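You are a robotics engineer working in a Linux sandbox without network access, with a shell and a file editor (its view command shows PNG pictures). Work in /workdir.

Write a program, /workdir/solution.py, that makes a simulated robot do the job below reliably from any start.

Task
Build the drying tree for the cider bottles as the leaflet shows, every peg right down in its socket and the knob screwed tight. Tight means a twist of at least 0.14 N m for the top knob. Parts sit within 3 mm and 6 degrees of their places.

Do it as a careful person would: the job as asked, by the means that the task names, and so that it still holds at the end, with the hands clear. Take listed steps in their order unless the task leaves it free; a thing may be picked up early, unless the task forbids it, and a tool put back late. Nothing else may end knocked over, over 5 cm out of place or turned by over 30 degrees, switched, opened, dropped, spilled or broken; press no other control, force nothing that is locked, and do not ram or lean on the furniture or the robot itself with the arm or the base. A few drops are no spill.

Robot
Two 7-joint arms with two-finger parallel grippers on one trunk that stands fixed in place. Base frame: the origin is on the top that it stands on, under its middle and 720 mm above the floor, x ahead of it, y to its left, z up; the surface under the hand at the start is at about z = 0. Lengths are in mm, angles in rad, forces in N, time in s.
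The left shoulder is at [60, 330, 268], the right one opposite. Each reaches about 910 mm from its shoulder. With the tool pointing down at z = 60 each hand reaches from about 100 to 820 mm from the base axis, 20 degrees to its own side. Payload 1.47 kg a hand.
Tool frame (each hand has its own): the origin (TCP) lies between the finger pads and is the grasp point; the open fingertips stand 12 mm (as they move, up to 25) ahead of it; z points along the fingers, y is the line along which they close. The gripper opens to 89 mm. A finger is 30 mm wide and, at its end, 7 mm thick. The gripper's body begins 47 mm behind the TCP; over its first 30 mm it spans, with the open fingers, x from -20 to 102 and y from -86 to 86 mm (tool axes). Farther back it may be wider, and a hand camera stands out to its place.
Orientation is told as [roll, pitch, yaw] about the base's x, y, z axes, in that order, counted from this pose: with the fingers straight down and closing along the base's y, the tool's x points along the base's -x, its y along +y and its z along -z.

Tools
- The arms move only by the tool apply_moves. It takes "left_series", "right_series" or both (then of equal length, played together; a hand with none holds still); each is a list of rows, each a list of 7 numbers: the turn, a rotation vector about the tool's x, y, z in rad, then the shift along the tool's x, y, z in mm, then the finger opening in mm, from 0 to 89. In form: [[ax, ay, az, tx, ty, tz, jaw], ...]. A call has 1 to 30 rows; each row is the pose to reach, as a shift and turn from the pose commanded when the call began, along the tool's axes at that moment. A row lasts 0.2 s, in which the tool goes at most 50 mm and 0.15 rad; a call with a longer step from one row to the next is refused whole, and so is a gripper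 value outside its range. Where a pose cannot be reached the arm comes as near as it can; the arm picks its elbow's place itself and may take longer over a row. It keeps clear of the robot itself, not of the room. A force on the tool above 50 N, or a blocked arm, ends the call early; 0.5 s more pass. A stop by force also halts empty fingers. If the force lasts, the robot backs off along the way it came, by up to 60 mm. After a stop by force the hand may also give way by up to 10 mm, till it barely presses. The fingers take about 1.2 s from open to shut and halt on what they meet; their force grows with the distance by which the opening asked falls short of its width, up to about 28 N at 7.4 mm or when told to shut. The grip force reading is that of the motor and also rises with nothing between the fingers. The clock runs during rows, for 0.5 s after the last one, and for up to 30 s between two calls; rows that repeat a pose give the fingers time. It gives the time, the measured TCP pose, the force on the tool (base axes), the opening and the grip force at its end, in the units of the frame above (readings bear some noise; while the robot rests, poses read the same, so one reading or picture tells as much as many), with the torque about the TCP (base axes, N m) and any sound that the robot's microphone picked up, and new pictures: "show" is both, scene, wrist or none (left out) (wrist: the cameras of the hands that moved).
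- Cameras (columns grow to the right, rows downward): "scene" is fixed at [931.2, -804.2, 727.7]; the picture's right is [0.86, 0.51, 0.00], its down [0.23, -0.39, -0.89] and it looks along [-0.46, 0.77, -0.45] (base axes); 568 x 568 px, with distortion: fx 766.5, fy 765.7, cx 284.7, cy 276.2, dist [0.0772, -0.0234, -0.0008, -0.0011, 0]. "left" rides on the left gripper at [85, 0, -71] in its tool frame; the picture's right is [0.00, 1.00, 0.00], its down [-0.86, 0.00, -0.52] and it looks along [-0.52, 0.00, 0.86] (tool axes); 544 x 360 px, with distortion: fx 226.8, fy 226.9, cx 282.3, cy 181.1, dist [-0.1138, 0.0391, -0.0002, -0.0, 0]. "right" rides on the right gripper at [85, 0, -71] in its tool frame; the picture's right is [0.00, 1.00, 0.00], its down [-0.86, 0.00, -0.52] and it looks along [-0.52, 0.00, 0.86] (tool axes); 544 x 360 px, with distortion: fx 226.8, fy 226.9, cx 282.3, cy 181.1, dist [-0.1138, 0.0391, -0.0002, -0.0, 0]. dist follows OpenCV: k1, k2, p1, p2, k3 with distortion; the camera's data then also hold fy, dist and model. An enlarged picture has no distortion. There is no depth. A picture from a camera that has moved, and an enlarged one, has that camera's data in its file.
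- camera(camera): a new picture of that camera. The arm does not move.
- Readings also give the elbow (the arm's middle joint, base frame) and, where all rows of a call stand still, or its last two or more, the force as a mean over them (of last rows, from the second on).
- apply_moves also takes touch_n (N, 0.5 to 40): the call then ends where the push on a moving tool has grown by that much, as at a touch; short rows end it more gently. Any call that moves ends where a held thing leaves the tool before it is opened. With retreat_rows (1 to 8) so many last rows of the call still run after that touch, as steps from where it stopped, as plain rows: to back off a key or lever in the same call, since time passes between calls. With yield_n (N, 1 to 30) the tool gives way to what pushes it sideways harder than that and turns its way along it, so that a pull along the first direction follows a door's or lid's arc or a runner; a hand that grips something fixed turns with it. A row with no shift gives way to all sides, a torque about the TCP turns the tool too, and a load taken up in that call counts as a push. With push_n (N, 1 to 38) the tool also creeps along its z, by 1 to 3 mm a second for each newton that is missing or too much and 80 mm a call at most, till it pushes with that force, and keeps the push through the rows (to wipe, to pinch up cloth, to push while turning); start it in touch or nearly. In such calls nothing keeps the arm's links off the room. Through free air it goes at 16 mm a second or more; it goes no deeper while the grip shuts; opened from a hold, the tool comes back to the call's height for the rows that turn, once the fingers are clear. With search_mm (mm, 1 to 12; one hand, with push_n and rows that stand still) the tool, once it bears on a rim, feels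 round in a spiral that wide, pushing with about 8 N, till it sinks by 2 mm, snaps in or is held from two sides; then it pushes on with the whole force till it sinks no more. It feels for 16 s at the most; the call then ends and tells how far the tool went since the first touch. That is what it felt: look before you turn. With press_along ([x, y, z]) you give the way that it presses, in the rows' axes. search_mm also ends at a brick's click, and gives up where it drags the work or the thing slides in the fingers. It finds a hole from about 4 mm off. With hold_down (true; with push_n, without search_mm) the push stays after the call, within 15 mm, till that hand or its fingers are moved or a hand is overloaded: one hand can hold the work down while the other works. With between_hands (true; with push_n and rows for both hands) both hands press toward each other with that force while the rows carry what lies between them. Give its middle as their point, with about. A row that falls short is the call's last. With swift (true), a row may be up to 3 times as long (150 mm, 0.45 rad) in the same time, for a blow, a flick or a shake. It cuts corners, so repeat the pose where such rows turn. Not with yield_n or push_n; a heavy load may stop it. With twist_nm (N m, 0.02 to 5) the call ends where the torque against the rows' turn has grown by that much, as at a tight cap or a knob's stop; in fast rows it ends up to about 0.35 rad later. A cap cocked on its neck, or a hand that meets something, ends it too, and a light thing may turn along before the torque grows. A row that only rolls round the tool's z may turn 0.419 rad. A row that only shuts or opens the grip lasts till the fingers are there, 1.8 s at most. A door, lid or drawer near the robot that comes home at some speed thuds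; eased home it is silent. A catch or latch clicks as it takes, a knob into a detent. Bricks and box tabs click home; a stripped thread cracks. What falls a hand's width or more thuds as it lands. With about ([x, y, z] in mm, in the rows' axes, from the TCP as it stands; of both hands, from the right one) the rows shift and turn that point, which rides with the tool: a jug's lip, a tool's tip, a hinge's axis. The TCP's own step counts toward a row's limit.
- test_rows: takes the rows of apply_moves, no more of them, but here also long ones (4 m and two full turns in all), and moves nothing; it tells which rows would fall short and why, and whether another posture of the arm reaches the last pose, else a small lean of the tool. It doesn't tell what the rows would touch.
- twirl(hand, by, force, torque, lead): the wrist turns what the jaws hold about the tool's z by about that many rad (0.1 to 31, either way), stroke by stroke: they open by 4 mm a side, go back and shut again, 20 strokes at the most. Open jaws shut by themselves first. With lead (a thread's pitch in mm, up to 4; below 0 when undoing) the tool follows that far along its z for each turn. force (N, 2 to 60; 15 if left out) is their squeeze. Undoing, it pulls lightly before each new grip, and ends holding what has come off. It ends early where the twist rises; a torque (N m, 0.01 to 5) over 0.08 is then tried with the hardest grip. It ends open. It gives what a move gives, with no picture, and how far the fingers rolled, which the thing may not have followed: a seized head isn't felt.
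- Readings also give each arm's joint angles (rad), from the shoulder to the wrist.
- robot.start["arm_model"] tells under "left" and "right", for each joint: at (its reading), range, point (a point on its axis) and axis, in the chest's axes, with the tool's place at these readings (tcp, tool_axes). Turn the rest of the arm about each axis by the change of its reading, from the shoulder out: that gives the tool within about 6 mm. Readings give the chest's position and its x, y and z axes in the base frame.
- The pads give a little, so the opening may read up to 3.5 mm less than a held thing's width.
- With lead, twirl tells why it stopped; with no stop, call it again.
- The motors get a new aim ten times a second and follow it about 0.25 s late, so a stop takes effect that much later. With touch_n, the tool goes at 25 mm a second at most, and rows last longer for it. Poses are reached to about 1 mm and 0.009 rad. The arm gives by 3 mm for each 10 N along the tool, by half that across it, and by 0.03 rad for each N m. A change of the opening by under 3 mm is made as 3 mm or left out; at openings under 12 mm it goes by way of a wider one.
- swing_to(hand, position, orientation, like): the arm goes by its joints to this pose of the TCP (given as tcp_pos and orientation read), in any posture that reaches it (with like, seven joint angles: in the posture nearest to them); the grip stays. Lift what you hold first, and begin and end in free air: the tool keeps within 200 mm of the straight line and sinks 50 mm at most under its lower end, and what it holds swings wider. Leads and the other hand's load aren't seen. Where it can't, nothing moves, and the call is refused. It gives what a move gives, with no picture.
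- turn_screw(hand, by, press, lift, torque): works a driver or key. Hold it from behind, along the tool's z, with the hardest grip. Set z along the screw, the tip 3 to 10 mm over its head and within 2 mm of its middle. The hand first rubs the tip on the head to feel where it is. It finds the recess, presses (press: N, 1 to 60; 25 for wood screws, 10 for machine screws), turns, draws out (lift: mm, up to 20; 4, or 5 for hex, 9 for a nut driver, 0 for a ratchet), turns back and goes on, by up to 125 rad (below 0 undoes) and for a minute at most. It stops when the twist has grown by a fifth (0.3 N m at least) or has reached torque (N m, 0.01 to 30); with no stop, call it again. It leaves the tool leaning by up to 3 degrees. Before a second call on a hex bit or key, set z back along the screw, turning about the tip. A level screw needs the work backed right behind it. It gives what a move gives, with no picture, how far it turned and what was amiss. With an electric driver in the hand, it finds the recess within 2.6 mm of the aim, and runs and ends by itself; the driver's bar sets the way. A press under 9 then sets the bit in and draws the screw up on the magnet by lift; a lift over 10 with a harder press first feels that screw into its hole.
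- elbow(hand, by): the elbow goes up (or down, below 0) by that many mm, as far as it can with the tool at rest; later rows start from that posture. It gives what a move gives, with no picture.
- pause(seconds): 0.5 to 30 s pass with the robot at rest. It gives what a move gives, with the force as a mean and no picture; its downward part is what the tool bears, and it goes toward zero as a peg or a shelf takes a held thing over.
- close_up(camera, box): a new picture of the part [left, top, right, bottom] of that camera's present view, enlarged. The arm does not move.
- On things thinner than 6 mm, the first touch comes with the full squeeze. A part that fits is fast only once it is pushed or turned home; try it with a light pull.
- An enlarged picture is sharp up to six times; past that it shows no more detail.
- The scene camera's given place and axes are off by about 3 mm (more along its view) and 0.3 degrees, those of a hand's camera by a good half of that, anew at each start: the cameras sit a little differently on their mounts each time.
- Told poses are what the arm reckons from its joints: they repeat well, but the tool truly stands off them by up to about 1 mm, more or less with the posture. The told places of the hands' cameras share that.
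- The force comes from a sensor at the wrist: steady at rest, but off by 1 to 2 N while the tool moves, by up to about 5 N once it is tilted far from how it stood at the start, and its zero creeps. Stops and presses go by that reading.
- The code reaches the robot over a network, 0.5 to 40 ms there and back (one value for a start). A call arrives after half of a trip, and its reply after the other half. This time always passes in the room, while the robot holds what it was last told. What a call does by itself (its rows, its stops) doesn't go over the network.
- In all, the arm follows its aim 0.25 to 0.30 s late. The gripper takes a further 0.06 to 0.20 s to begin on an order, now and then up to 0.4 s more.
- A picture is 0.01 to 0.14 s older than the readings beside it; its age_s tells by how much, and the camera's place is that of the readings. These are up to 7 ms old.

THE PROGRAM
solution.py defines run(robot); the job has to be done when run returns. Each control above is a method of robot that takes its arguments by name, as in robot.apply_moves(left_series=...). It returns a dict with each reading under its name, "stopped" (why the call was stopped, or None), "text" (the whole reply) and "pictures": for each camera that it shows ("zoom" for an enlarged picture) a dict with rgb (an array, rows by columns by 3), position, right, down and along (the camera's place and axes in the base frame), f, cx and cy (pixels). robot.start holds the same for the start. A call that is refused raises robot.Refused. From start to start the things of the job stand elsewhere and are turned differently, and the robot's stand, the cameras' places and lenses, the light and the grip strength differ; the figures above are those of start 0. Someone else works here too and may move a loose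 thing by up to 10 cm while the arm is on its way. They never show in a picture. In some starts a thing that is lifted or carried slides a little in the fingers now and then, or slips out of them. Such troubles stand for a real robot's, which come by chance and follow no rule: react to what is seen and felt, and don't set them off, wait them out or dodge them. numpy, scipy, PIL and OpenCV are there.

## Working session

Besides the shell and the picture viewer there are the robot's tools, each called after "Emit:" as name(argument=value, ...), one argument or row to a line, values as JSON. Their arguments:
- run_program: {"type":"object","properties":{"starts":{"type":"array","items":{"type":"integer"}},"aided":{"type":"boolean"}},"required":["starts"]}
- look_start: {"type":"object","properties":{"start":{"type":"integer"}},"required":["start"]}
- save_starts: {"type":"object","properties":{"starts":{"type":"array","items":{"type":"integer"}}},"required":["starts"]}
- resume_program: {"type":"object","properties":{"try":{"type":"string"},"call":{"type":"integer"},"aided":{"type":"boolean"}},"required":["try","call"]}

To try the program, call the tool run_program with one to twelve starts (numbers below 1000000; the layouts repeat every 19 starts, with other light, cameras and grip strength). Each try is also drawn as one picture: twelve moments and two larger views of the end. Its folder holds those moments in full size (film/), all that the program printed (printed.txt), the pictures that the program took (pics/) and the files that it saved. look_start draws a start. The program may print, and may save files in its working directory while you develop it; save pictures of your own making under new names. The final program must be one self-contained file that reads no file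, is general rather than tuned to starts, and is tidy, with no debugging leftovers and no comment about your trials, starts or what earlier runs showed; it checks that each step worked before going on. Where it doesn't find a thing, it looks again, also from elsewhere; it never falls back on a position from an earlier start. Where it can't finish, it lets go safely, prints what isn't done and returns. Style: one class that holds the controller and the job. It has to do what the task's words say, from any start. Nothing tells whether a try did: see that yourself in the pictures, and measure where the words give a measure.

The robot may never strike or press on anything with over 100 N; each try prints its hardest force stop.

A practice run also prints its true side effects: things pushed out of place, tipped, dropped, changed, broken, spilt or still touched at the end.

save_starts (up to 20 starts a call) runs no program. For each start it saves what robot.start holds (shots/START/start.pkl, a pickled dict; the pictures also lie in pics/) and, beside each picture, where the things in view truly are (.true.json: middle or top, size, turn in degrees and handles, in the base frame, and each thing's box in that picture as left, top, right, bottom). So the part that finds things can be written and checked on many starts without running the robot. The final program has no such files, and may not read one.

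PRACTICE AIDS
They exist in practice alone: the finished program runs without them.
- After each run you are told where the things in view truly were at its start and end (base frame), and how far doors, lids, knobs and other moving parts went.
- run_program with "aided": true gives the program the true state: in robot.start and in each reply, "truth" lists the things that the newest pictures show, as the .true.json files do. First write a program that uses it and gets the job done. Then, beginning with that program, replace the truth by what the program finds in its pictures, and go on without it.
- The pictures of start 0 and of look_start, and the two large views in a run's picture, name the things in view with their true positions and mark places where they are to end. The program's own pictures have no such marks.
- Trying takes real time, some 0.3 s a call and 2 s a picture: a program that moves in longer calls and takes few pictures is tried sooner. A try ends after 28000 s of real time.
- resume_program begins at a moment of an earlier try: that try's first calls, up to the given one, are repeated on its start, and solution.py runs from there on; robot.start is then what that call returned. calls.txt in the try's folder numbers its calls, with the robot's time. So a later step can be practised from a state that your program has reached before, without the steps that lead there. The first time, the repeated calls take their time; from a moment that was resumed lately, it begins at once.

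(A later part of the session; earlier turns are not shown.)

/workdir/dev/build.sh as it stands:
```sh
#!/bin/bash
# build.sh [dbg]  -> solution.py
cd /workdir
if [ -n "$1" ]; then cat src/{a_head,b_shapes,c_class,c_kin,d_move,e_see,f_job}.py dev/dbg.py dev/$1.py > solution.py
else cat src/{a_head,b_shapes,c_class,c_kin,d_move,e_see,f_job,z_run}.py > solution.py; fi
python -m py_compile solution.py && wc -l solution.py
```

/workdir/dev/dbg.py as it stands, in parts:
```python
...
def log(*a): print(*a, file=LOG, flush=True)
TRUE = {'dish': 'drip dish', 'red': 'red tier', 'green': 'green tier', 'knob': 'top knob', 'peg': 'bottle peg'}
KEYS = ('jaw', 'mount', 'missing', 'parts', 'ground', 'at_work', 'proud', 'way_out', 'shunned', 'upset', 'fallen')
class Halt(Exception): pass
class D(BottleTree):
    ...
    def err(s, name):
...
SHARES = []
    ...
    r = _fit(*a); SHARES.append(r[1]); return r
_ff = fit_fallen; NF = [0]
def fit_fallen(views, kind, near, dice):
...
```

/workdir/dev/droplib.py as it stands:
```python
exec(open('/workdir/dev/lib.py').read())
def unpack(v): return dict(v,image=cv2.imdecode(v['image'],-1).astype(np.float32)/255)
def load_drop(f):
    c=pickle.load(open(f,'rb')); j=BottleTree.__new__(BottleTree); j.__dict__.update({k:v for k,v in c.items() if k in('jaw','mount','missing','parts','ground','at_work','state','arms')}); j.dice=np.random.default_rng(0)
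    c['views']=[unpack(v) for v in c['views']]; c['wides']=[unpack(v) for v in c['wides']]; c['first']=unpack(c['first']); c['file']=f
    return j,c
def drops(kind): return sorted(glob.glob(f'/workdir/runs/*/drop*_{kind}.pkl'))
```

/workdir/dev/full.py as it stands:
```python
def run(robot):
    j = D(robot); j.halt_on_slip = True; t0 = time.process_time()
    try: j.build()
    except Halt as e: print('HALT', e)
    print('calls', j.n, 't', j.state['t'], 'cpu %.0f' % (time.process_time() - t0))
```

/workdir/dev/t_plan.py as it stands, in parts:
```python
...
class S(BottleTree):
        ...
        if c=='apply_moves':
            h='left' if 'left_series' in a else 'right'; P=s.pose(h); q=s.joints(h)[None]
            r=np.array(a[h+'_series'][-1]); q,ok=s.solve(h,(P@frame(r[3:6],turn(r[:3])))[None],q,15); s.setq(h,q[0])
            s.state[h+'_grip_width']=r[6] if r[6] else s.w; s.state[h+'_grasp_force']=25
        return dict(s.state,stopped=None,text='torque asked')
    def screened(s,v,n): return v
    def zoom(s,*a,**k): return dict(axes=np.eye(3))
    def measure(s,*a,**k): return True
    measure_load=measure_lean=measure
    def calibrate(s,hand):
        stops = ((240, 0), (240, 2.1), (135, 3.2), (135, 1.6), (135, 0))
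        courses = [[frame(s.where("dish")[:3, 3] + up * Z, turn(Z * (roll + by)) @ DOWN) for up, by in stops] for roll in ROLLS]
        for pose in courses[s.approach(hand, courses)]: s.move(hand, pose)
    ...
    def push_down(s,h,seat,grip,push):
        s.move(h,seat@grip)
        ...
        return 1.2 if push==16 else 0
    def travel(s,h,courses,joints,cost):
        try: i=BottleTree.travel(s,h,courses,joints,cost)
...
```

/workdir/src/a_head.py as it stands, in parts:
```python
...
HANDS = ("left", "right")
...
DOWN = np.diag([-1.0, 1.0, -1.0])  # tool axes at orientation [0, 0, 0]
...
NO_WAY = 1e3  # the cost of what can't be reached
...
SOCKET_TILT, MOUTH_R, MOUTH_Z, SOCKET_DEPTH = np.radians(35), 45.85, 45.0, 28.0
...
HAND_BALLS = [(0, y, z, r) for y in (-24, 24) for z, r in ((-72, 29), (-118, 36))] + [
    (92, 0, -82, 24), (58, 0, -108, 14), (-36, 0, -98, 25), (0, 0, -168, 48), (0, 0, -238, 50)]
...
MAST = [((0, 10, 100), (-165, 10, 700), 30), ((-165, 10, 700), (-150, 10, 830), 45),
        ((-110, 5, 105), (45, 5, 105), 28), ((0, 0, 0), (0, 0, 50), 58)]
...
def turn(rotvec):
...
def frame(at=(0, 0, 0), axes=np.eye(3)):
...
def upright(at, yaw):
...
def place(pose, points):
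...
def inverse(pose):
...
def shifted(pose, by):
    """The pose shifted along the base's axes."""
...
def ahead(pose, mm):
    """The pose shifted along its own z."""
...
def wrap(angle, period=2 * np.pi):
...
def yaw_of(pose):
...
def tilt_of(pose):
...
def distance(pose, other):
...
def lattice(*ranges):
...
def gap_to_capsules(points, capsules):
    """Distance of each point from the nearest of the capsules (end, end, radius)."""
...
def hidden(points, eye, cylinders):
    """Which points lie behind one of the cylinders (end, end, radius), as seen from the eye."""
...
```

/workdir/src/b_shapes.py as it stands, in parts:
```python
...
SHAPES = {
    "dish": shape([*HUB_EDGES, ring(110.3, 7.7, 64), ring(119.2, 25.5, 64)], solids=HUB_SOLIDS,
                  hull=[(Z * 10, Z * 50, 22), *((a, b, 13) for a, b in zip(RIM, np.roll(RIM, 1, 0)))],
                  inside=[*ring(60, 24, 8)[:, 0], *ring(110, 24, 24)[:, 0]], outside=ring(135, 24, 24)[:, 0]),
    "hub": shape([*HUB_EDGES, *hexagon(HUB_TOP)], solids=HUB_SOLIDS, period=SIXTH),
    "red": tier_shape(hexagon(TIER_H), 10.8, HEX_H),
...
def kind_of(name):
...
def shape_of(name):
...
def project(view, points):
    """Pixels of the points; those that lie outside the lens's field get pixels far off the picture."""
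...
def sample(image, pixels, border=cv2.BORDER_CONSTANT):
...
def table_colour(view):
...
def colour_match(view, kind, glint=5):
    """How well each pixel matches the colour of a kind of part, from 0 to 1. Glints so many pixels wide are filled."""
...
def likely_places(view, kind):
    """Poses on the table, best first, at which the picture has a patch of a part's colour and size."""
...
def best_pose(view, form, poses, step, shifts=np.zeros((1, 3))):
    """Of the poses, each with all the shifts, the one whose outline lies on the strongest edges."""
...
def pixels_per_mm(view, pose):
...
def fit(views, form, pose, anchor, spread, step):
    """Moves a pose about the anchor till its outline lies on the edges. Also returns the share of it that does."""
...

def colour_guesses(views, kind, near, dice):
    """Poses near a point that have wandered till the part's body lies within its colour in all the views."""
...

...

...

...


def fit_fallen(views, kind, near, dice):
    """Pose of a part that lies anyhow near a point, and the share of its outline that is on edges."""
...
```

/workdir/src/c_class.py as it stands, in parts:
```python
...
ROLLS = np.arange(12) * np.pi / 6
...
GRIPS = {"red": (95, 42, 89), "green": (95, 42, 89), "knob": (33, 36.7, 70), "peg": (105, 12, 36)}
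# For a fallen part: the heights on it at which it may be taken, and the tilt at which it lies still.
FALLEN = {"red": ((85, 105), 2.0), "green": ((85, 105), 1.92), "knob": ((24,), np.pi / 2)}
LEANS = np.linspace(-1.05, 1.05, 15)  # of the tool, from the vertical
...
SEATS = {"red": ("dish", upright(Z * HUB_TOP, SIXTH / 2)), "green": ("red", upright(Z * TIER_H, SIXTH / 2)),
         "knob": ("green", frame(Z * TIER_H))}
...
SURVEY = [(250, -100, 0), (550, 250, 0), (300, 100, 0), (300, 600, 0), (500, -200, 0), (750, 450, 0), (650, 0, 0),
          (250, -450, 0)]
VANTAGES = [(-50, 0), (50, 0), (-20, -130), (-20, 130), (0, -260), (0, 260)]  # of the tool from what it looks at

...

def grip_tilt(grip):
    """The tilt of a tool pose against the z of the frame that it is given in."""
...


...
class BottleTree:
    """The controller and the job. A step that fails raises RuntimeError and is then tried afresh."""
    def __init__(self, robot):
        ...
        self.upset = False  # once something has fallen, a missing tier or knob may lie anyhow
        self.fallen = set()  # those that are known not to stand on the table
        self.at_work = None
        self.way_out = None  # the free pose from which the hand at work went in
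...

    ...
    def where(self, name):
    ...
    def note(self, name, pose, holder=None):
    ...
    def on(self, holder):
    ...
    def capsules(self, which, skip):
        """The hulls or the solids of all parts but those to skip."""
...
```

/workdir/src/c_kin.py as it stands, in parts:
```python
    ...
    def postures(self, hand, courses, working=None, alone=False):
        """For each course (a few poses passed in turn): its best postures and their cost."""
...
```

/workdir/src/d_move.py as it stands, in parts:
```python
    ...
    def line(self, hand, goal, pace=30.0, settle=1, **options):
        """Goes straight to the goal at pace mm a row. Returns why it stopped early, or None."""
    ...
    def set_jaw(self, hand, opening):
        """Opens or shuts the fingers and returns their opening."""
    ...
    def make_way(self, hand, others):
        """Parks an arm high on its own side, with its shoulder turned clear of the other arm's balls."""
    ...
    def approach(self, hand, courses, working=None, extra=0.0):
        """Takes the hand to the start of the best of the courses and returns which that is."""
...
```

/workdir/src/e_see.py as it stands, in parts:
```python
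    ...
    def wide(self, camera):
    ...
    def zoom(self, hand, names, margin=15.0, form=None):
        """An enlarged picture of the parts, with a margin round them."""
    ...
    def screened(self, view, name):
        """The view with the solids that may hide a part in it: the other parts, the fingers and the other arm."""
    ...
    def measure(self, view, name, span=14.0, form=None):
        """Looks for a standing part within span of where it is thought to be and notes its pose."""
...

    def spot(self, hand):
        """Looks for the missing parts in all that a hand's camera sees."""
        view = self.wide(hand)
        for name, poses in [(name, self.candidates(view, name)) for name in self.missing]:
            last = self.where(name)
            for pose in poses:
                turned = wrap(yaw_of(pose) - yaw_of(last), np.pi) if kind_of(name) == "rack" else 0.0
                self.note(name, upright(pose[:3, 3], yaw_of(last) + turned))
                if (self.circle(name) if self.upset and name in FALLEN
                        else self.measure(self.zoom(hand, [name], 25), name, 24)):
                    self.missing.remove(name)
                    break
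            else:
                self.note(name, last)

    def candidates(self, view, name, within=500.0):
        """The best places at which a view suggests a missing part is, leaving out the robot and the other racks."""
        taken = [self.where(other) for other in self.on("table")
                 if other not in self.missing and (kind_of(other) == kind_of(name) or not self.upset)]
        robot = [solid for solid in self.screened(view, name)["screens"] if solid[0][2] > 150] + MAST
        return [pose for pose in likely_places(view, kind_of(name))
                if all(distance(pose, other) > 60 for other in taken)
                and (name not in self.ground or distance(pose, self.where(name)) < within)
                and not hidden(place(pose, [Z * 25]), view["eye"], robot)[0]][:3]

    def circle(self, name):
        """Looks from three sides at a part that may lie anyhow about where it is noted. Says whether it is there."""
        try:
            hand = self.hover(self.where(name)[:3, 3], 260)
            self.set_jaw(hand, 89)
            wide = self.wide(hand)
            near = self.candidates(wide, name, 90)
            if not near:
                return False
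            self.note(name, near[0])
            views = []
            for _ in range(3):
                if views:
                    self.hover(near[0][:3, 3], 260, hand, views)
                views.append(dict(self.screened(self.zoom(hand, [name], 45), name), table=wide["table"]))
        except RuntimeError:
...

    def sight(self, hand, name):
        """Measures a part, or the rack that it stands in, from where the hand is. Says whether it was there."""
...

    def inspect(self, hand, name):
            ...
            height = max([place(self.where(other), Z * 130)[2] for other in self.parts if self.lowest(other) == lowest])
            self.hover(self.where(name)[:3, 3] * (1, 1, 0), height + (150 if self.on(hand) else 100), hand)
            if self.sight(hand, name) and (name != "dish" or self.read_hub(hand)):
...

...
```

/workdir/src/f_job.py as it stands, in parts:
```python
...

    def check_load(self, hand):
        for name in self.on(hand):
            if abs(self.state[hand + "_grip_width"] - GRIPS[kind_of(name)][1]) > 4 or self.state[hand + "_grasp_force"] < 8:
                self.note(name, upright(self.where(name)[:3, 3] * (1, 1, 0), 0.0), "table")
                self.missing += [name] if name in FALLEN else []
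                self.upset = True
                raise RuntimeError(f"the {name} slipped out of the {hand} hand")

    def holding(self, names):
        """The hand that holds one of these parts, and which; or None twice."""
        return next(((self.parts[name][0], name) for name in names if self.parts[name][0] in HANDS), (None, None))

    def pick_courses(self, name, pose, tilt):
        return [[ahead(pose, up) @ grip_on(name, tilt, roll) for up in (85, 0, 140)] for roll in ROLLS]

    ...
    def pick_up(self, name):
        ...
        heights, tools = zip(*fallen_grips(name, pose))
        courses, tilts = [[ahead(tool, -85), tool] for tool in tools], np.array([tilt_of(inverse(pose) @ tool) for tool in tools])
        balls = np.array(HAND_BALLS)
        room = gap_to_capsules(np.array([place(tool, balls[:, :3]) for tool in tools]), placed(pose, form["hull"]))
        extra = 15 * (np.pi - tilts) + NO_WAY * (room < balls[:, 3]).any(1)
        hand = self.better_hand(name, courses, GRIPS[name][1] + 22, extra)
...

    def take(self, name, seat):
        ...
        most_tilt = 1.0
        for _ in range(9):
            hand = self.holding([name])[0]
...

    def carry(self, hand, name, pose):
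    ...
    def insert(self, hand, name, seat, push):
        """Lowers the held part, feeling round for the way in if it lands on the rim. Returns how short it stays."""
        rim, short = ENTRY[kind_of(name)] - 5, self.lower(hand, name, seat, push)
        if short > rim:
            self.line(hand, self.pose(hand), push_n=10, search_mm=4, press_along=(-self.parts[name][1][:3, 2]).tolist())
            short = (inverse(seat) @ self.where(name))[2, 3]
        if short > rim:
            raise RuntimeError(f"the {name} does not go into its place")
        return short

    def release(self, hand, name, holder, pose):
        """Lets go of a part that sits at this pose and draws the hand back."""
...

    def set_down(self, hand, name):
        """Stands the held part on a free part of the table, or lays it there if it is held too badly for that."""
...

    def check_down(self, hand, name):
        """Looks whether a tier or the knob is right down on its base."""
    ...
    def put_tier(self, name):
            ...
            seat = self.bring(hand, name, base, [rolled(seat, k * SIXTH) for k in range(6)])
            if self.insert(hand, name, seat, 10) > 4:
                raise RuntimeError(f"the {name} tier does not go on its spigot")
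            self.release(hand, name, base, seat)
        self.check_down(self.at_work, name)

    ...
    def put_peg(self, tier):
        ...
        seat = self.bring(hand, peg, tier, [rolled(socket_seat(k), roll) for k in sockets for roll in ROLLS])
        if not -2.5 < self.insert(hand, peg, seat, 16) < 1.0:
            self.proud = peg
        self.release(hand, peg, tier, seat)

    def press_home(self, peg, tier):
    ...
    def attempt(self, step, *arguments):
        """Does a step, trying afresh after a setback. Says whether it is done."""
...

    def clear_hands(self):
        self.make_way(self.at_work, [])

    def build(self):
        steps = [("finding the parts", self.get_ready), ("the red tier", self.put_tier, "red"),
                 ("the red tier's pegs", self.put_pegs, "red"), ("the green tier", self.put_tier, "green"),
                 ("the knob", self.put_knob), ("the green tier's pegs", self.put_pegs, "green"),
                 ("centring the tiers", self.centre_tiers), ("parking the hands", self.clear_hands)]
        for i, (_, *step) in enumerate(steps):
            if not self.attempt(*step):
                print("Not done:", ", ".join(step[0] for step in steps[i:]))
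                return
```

```bash
cd /workdir && python - <<'E'
def sub(p,a,b,new):
    s=open(p).read(); i=s.index(a); k=s.index(b,i) if b else len(s); open(p,'w').write(s[:i]+new+s[k:])
def rep(p,a,b):
    s=open(p).read(); assert s.count(a)==1,(a,s.count(a)); open(p,'w').write(s.replace(a,b))
rep('src/b_shapes.py','def colour_guesses(','''def densest_point(views, kind, near):
    """The point around another, at any height, where the views agree most on a patch of a part's colour, or None."""
    across = np.arange(-140, 141, 7)
    points, score = near * (1, 1, 0) + lattice(across, across, np.arange(15, 310, 10)).reshape(-1, len(across), 3), 0
    for view in views:
        match, size = colour_match(view, kind), int(30 * pixels_per_mm(view, frame(near))) + 1
        patches = cv2.blur(match, (size, size)) - 0.7 * cv2.blur(match, (4 * size, 4 * size))
        score += sample(patches, project(view, points)) / len(views)
    return points.reshape(-1, 3)[score.argmax()] if score.max() > 0.3 else None


def colour_guesses(''')
sub('src/e_see.py','    def spot(','    def sight(','''    def spot(self, hand):
        """Looks for the missing parts in all that a hand's camera sees."""
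        view = self.wide(hand)
        for name, poses in [(name, self.candidates(view, name)) for name in self.missing]:
            if any(self.confirm(hand, name, pose) for pose in poses):
                self.missing.remove(name)

    def candidates(self, view, name):
        """The best places at which a view suggests a missing part is, leaving out the robot and the other racks."""
        taken = [self.where(other) for other in self.on("table")
                 if other not in self.missing and (kind_of(other) == kind_of(name) or not self.upset)]
        robot = [solid for solid in self.screened(view, name)["screens"] if solid[0][2] > 150] + MAST
        return [pose for pose in likely_places(view, kind_of(name))
                if all(distance(pose, other) > 60 for other in taken)
                and (name not in self.ground or distance(pose, self.where(name)) < 500)
                and not hidden(place(pose, [Z * 25]), view["eye"], robot)[0]][:3]

    def confirm(self, hand, name, pose):
        """Takes a closer look for a missing part at about this pose. Says whether it is there."""
        last = self.where(name)
        turned = wrap(yaw_of(pose) - yaw_of(last), np.pi) if kind_of(name) == "rack" else 0.0
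        self.note(name, upright(pose[:3, 3], yaw_of(last) + turned))
        found = self.circle(name) if self.upset and name in FALLEN else self.measure(
            self.zoom(hand, [name], 25), name, 24)
        if not found:
            self.note(name, last)
        return found

    def circle(self, name):
        """Looks from all sides for a part that may lie anyhow about where it is noted. Says whether it is there."""
        near, middle = self.where(name)[:3, 3], SHAPES[name]["body"].mean(0)
        if any(other == name and np.linalg.norm(near - point) < 80 for other, point in self.circled):
            return False
        self.circled.append((name, near))
        hand, wides, views = None, [], []
        try:
            while len(wides) < 3:
                hand = self.hover(near, LOOKOUT, hand, wides)
                self.set_jaw(hand, 89)
                wides.append(self.wide(hand))
            near = densest_point(wides, name, near)
            if near is None:
                return False
            self.note(name, frame(near - middle))
            while len(views) < 3:
                self.hover(near, LOOKOUT, hand, views)
                views.append(dict(self.screened(self.zoom(hand, [name], 40), name), table=wides[0]["table"]))
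        except RuntimeError:
            return False
        pose, share = fit_fallen(views, name, near, self.dice)
        if share < 0.57:
            return False
        self.note(name, pose)
        self.fallen.discard(name)
        base, seat = SEATS[name]
        if name != "knob" and distance(pose, self.where(base) @ seat) < 4:
            self.note(name, pose, base)
        elif not (tilt_of(pose) < 0.2 and pose[2, 3] < 4 and self.measure(views[-1], name, 8)):
            self.fallen.add(name)
            self.ground["fallen " + name] = pose @ frame(middle)
        return True

    def hover(self, point, height, hand=None, views=()):
        """Brings a hand's camera over a point, or to its side where that is out of reach or has given a view.

        Returns which hand that is.
        """
        hand = hand or ("left" if point[1] > 0 else "right")
        offsets = [(back, side, roll) for back, side in VANTAGES for roll in ROLLS]
        courses = [[frame((*point[:2], height), turn(Z * roll) @ DOWN) @ frame((back, side, 0))]
                   for back, side, roll in offsets]
        lens, tool = self.lens[hand]
        eyes = np.array([place(pose @ inverse(tool), lens["eye"]) for pose, in courses])
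        repeats = sum(np.maximum(0, 220 - np.linalg.norm(eyes - view["eye"], axis=1)) for view in views)
        aside = np.array([np.hypot(back + 50, side) for back, side, _ in offsets])
        self.approach(hand, courses, extra=aside / 60 + repeats / 15)
        return hand

    def find(self, hands=HANDS):
        """Looks for the missing parts: where they fell, from where the hands are, by the scene camera and all over."""
        self.circled = []
        for name in self.fallen.intersection(self.missing):
            if self.confirm(hands[0], name, self.where(name)):
                self.missing.remove(name)
        for hand in hands:
            if self.missing:
                self.spot(hand)
        if not self.missing:
            return
        scene = self.wide("scene")
        hints = [self.where(name) for name in self.missing if name in self.ground]
        hints += [pose for name in self.missing for pose in self.candidates(scene, name)[:1]]
        for point in [hint[:3, 3] for hint in hints] + SURVEY:
            try:
                self.spot(self.hover(point, LOOKOUT))
            except RuntimeError:
                continue
            if not self.missing:
                return
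        self.upset = True
        raise RuntimeError("not found: " + ", ".join(self.missing))

''')
rep('src/e_see.py','self.hover(self.where(name)[:3, 3] * (1, 1, 0), height','self.hover(self.where(name)[:3, 3], height')
rep('src/e_see.py','    def spot(','''    def stands_out(self, hand, peg):
        """Looks how far a peg stands out of its socket. One that can't be made out counts as right out."""
        view = self.zoom(hand, [peg, self.parts[peg][0]], 8)
        self.measure(view, self.parts[peg][0], 4.5)
        form, seat, view = SHAPES["peg"], self.where(peg), self.screened(view, peg)
        found = best_pose(view, form, [seat], 2.0, np.arange(0, SOCKET_DEPTH, 2)[:, None] * seat[:3, 2])
        found, share = fit([view], form, found, ahead(seat, 14), (0.3, 0.3, 2, 0.005, 0.005, 1e-3), 1.5)
        return (inverse(seat) @ found)[2, 3] if share > 0.4 else SOCKET_DEPTH

    def spot(''')
rep('src/c_class.py','VANTAGES =','LOOKOUT = 390.0  # the height of the tool for that, over all that may stand or lie there\nVANTAGES =')
rep('src/c_class.py','"red": ((85, 105), 2.0), "green": ((85, 105), 1.92)','"red": ((70, 85, 105), 2.0), "green": ((70, 85, 105), 1.92)')
rep('src/c_class.py','''        self.fallen = set()  # those that are known not to stand on the table
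''','''        self.fallen = set()  # those that are not known to stand on the table
        self.circled = []  # where they have been looked for
''')
rep('src/c_class.py','def grip_tilt(','''def wanted_grip(name, pose):
    """The tool pose that comes nearest to a straight grip on a part that rests at this pose."""
    top = pose[:3, 2] + 0.01 * pose[:3, 0]
    axes = turn(Z * np.arctan2(top[1], top[0])) @ turn(Y * min(tilt_of(pose), LEANS[-1])) @ DOWN
    return ahead(frame(place(pose, Z * GRIPS[kind_of(name)][0]), axes), -15)


def grip_tilt(''')
sub('src/f_job.py','    def check_load(','    def holding(','''    def check_load(self, hand):
        """Feels whether the fingers still have what they hold."""
        for name in self.on(hand):
            width, force = self.state[hand + "_grip_width"], self.state[hand + "_grasp_force"]
            if abs(width - GRIPS[kind_of(name)][1]) > 4 or force < 8:
                self.note(name, upright(self.where(name)[:3, 3] * (1, 1, 0), 0.0), "table")
                self.way_out = shifted(self.pose(hand) if self.way_out is None else self.way_out, 70 * Z)
                self.upset = True
                if name in FALLEN:
                    self.missing.append(name)
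                    self.fallen.add(name)
                raise RuntimeError(f"the {name} slipped out of the {hand} hand")

''')
rep('src/f_job.py','''        courses, tilts = [[ahead(tool, -85), tool] for tool in tools], np.array([tilt_of(inverse(pose) @ tool) for tool in tools])
        balls = np.array(HAND_BALLS)
''','''        courses, balls = [[ahead(tool, -85), tool] for tool in tools], np.array(HAND_BALLS)
        tilts = np.array([tilt_of(inverse(pose) @ tool) for tool in tools])
''')
rep('src/f_job.py','extra = 15 * (np.pi - tilts) + NO_WAY * (room < balls[:, 3]).any(1)','extra = 30 * (np.pi - tilts) + NO_WAY * (room < balls[:, 3] - 3).any(1)')
rep('src/f_job.py','for _ in range(9):','for _ in range(12):')
sub('src/f_job.py','    def set_down(','    def check_down(','''    def free_seats(self, name, rest):
        """Poses on known clear ground, away from the other parts, for a part that is tilted as in rest."""
        dish, others, seats = self.where("dish")[:3, 3] * (1, 1, 0), self.capsules("hull", [name]), []
        for pose, share, roll in product(self.ground.values(), (0.6, 0.8, 1.0), ROLLS):
            spot = dish + share * (pose[:3, 3] * (1, 1, 0) - dish)
            points = place(upright((0, 0, 0), roll) @ rest, shape_of(name)["body"])
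            at = spot - (*points.mean(0)[:2], points[:, 2].min())
            if np.linalg.norm(spot - dish) > 140 and gap_to_capsules(points + at, others).min() > 18:
                seats.append(upright(at, roll) @ rest)
        return seats

    def set_down(self, hand, name):
        """Stands the held part where it can be taken well, or lays it there if it is held too badly for that."""
        grip, rests = inverse(self.parts[name][1]), [np.eye(4)]
        if name in self.fallen:
            rests += sorted((frame(axes=turn(Y * lean) @ DOWN @ grip[:3, :3].T) for lean in LEANS),
                            key=lambda rest: abs(tilt_of(rest) - FALLEN[name][1]))
        for rest in rests:
            seats = self.free_seats(name, rest)
            courses = [[shifted(seat, 85 * Z) @ grip, seat @ grip, ahead(seat @ grip, -85)] for seat in seats]
            if seats and self.postures(hand, courses, name, alone=True)[1].min() < NO_WAY:
                break
        else:
            raise RuntimeError(f"there is no room to set the {name} down")
        regrips = [[ahead(wanted_grip(name, seat), -back) for back in (110, 0)] for seat in seats]
        effort = np.minimum(self.postures(hand, regrips, name, alone=True)[1], 100)
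        seat = seats[self.approach(hand, courses, name, effort)]
        self.carry(hand, name, shifted(seat, 35 * Z))
        self.line(hand, shifted(seat, -8 * Z) @ grip, pace=2, touch_n=4)
        self.release(hand, name, "table", seat)

''')
rep('src/f_job.py','''            if self.insert(hand, name, seat, 10) > 4:
                raise RuntimeError(f"the {name} tier does not go on its spigot")
''','''            if self.insert(hand, name, seat, 10) > 4:
                self.fallen.add(name)
                raise RuntimeError(f"the {name} tier does not go on its spigot")
''')
rep('src/f_job.py','''        if short > rim:
            raise RuntimeError(f"the {name} does not go into its place")
        return short
''','''        return short
''')
rep('src/f_job.py','''        if not -2.5 < self.insert(hand, peg, seat, 16) < 1.0:
            self.proud = peg
        self.release(hand, peg, tier, seat)
''','''        short = self.insert(hand, peg, seat, 16)
        if short > SOCKET_DEPTH - 5:
            raise RuntimeError(f"the {peg} does not go into its socket")
        self.proud = peg
        self.release(hand, peg, tier, seat)
        if self.stands_out(hand, peg) < 4 and -2.5 < short < 1.0:
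            self.proud = None
''')
sub('src/f_job.py','    def clear_hands(',None,'''    def clear_hands(self):
        """Sets down what may still be held and parks the hand at work."""
        for hand in HANDS:
            for name in self.on(hand):
                self.set_down(hand, name)
        if self.at_work:
            self.make_way(self.at_work, [])

    def give_up(self):
        for step in (self.back_out, self.clear_hands):
            try:
                step()
            except (RuntimeError, self.robot.Refused) as setback:
                print("Setback:", setback)

    def build(self):
        steps = [("finding the parts", self.get_ready), ("the red tier", self.put_tier, "red"),
                 ("the red tier's pegs", self.put_pegs, "red"), ("the green tier", self.put_tier, "green"),
                 ("the knob", self.put_knob), ("the green tier's pegs", self.put_pegs, "green"),
                 ("centring the tiers", self.centre_tiers), ("parking the hands", self.clear_hands)]
        for i, (_, *step) in enumerate(steps):
            if not self.attempt(*step):
                self.give_up()
                print("Not done:", ", ".join(step[0] for step in steps[i:]))
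                return
        print("The tree is built.")
''')
E
cat > dev/t_dense.py <<'E'
exec(open('/workdir/dev/droplib.py').read())
for kind in ('red','green','knob'):
    for f in drops(kind):
        j,c=load_drop(f); W=[dict(v,pose=v['pose'] if 'pose' in v else frame(v['eye'],v['axes'])) for v in c['wides']]
        W=[dict(v,table=table_colour(v)) for v in W]
        T=[t for t in c['state']['truth'] if t['name'].startswith({'red':'red','green':'green','knob':'top'}[kind])]
        if not T: print(f,'no truth'); continue
        t=np.array(T[0]['centre']); t0=time.time(); p=densest_point(W,kind,t*(1,1,0)+(60,-50,0)); print(kind,f[9:16],None if p is None else p-t,end=' | ')
    print('%.2fs'%(time.time()-t0))
E
OMP_NUM_THREADS=1 python dev/t_dense.py
```

```text
red runs/02 [ 32. -22. -23.] | red runs/02 [ 32. -22.  20.] | red runs/02 [ 4. 20. 27.] | red runs/02 [ 4. 34. 27.] | red runs/02 [-17. -29.  -5.] | red runs/02 [11. 20. 27.] | red runs/02 [ -3. -15.  47.] | red runs/02 [ 4. 27. 25.] | red runs/02 [-10. -36. -24.] | 0.03s
green runs/02 [-17.  34. -48.] | green runs/02 [-31.  13.  13.] | green runs/02 [-10.  27. -48.] | green runs/02 [25. 27. 29.] | green runs/02 [-17. -15.  17.] | green runs/02 [-31.  13.  -3.] | green runs/02 None | green runs/02 [ -3.  34. -38.] | green runs/02 [ 11.  41. -13.] | green runs/02 [ 39.  20. -36.] | 0.03s
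knob runs/02 [ 4. -8. -1.] | knob runs/02 [-3. -1. -1.] | knob runs/02 [-66. -22. 177.] | knob runs/02 [-3.  6. -3.] | knob runs/02 [-3. -1.  7.] | knob runs/02 [  4.  -1. -11.] | knob runs/02 [-80. -22. 187.] | knob runs/02 [-52.  48. 207.] | knob runs/02 [ 4.  6. -3.] | knob runs/02 [ 4.  6. -3.] | 0.02s
```

```bash
cd /workdir && python - <<'E'
def sub(p,a,b,new):
    s=open(p).read(); i=s.index(a); k=s.index(b,i) if b else len(s); open(p,'w').write(s[:i]+new+s[k:])
def rep(p,a,b):
    s=open(p).read(); assert s.count(a)==1,(a,s.count(a)); open(p,'w').write(s.replace(a,b))
sub('src/b_shapes.py','def densest_point(','def colour_guesses(','''def densest_point(views, kind, near):
    """The point around another, at any height, where the views agree most on a patch of a part's colour, or None."""
    across, score = np.arange(-140, 141, 10), 0
    points = near * (1, 1, 0) + lattice(across, across, np.arange(15, 310, 12)).reshape(-1, 3)
    for view in views:
        match, size = colour_match(view, kind), int(1.3 * SHAPES[kind]["size"] * pixels_per_mm(view, frame(near))) + 1
        patches = cv2.blur(match, (size, size)) - 0.7 * cv2.blur(match, (4 * size, 4 * size))
        score += sample(patches, project(view, points[None]))[0] * ~hidden(points, view["eye"], view["screens"])
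    return points[score.argmax()] if score.max() > 0.25 * len(views) else None


''')
rep('src/e_see.py','wides.append(self.wide(hand))','wides.append(self.screened(self.wide(hand), name))')
E
sed -i 's/W=\[dict(v,table=table_colour(v)) for v in W\]/W=[dict(v,table=table_colour(v)) for v in W]; S0=dict(j.state); P=j.pose(W[-1]["camera"]); rel=inverse(W[-1]["pose"])@P; j.pose=lambda h: cur[0]; cur=[P]; W=[(cur.__setitem__(0,v["pose"]@rel),j.screened(v,kind))[1] for v in W]/; s/f\[9:16\],//' dev/t_dense.py; OMP_NUM_THREADS=1 python dev/t_dense.py
```

```text
Traceback (most recent call last):
  File "/workdir/dev/t_dense.py", line 5, in <module>
    W=[dict(v,table=table_colour(v)) for v in W]; S0=dict(j.state); P=j.pose(W[-1]["camera"]); rel=inverse(W[-1]["pose"])@P; j.pose=lambda h: cur[0]; cur=[P]; W=[(cur.__setitem__(0,v["pose"]@rel),j.screened(v,kind))[1] for v in W]
                                                                      ~~~~~~^^^^^^^^^^^^^^^^^
  File "lib_src", line 747, in pose
KeyError: 'scene_orientation'
```

```bash
cd /workdir && sed -i "s/for v in c\['wides'\]\]/for v in c['wides'] if v['camera']!='scene']/" dev/t_dense.py; OMP_NUM_THREADS=1 python dev/t_dense.py
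```

```text
red [ 10. -20.  19.] | red [-30.  10. -40.] | red [  0.   0. -17.] | red [ 0.  0. 31.] | red [20. 20. 71.] | red [ 20. -10. 127.] | red [-10. -10. -53.] | red [ 10.   0. 119.] | red [ 0. 30. 12.] | 0.27s
green [10. 10. 84.] | green [-10.   0.  57.] | green [-10.   0. -48.] | green [ 20.  20. -31.] | green [  0. -10.  85.] | green [ 20. -10. -23.] | green [ 10.  10. -36.] | green [ 20.   0. 144.] | green [ 20. -10. 157.] | green [-10.   0. -44.] | 0.26s
knob [ 10. -10. -11.] | knob [  0.   0. -11.] | knob [ 10. -10. 111.] | knob [  0.  30. 225.] | knob [10.  0. 69.] | knob [ 10.  20. 229.] | knob [-40. -20. 213.] | knob [ 30.   0. 237.] | knob [-60.  60. 177.] | knob [10. 10. 81.] | 0.34s
```

```bash
cd /workdir && cat > dev/x7.py <<'E'
exec(open('/workdir/dev/droplib.py').read())
ims=[]
for f in drops('knob')[3:6:2]:
    j,c=load_drop(f); W=[dict(v,pose=v['pose'] if 'pose' in v else frame(v['eye'],v['axes'])) for v in c['wides']]
    print([(v['camera'],v['eye'].round()) for v in W])
    W=[dict(v,table=table_colour(v)) for v in W if v['camera']!='scene']
    ims.append(np.hstack([np.hstack([(v['image']*255).astype(np.uint8),np.repeat((colour_match(v,'knob')*255).astype(np.uint8)[...,None],3,2)]) for v in W[:2]]))
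cv2.imwrite('tmp/a.jpg',cv2.resize(np.vstack(ims),None,fx=0.6,fy=0.6)[...,::-1])
E
OMP_NUM_THREADS=1 python dev/x7.py
```

```text
[('left', array([331., 312., 291.])), ('scene', array([ 158., -799.,  334.]))]
[('left', array([536.,  33., 290.])), ('scene', array([1202.,  298.,  745.]))]
```

View /workdir/tmp/a.jpg

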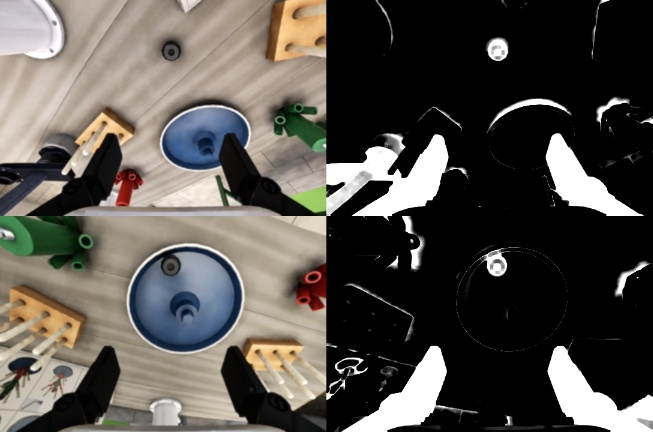

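```bash
cd /workdir && cat > dev/t_dense.py <<'E'
exec(open('/workdir/dev/droplib.py').read())
for kind in ('red','green','knob'):
    for f in drops(kind):
        j,c=load_drop(f); W=[dict(v,pose=v['pose'] if 'pose' in v else frame(v['eye'],v['axes'])) for v in c['wides']]
        W=[dict(v,table=table_colour(v),screens=MAST) for v in W]
        T=[t for t in c['state']['truth'] if t['name'].startswith({'red':'red','green':'green','knob':'top'}[kind])]
        if not T: continue
        t=np.array(T[0]['centre']); p=densest_point(W,kind,t*(1,1,0)+(63,-55,0)); print(None if p is None else (p-t).round(),end=' | ')
    print()
E
OMP_NUM_THREADS=1 python dev/t_dense.py; sed -i "s/'upset', 'fallen')/'upset', 'fallen', 'circled')/" dev/dbg.py; python - <<'E'
p='/workdir/dev/dbg.py'; s=open(p).read()
s=s.replace("    def travel(s,","""    def stands_out(s, hand, peg):
        r = BottleTree.stands_out(s, hand, peg); log(f'  {s.n} stands_out %.1f share %.2f' % (r, SHARES[-1]), s.err(peg)); return r
    def travel(s,""")
s=s.replace("_ff = fit_fallen;","""_dp = densest_point
def densest_point(views, kind, near):
    p = _dp(views, kind, near); log('  densest', kind, near, p); return p
_ff = fit_fallen;""")
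open(p,'w').write(s)
p='/workdir/dev/full.py'; s=open(p).read(); open(p,'w').write(s.replace('j.halt_on_slip = True; ',''))
E
sed -i 's/    measure_load=measure_lean=measure/    measure_load=measure_lean=measure\n    def stands_out(s,h,p): return 0/' dev/t_plan.py; OMP_NUM_THREADS=1 python dev/t_plan.py 3; dev/build.sh full
```

```text
[ -7.   5. -41.] | [-17.  15. -16.] | [  3.   5. -29.] | [ -7.  -5. -17.] | [23. 15. 23.] | [  3.   5. -29.] | [ -7.  -5. -17.] | [ 3. 25. 11.] | [13. 35. 12.] | 
[  3.  -5. -24.] | [-17.   5.   9.] | [ -7.  -5. -12.] | [23. 15. 17.] | [-17. -15.  13.] | [ 23. -15.  13.] | None | [ -7.   5. -12.] | [ -7. -25.   1.] | [ 3.  5. -8.] | 
[ 3. -5.  1.] | [-7. -5.  1.] | [-67. -15. 195.] | [ 3.  5. -3.] | [ 3.  5. -3.] | [  3.  -5. -11.] | [-77. -25. 189.] | [-47. -45. 201.] | [ 3.  5. -3.] | [ 3.  5. -3.] | 
The tree is built.
3 66s 420 121 Lred R3 R1 [12] L10 L9 R5 L8 Lgreen Lknob R4/0.3 p0.3 R0 L6 R2 L7 L11
1605 solution.py
```

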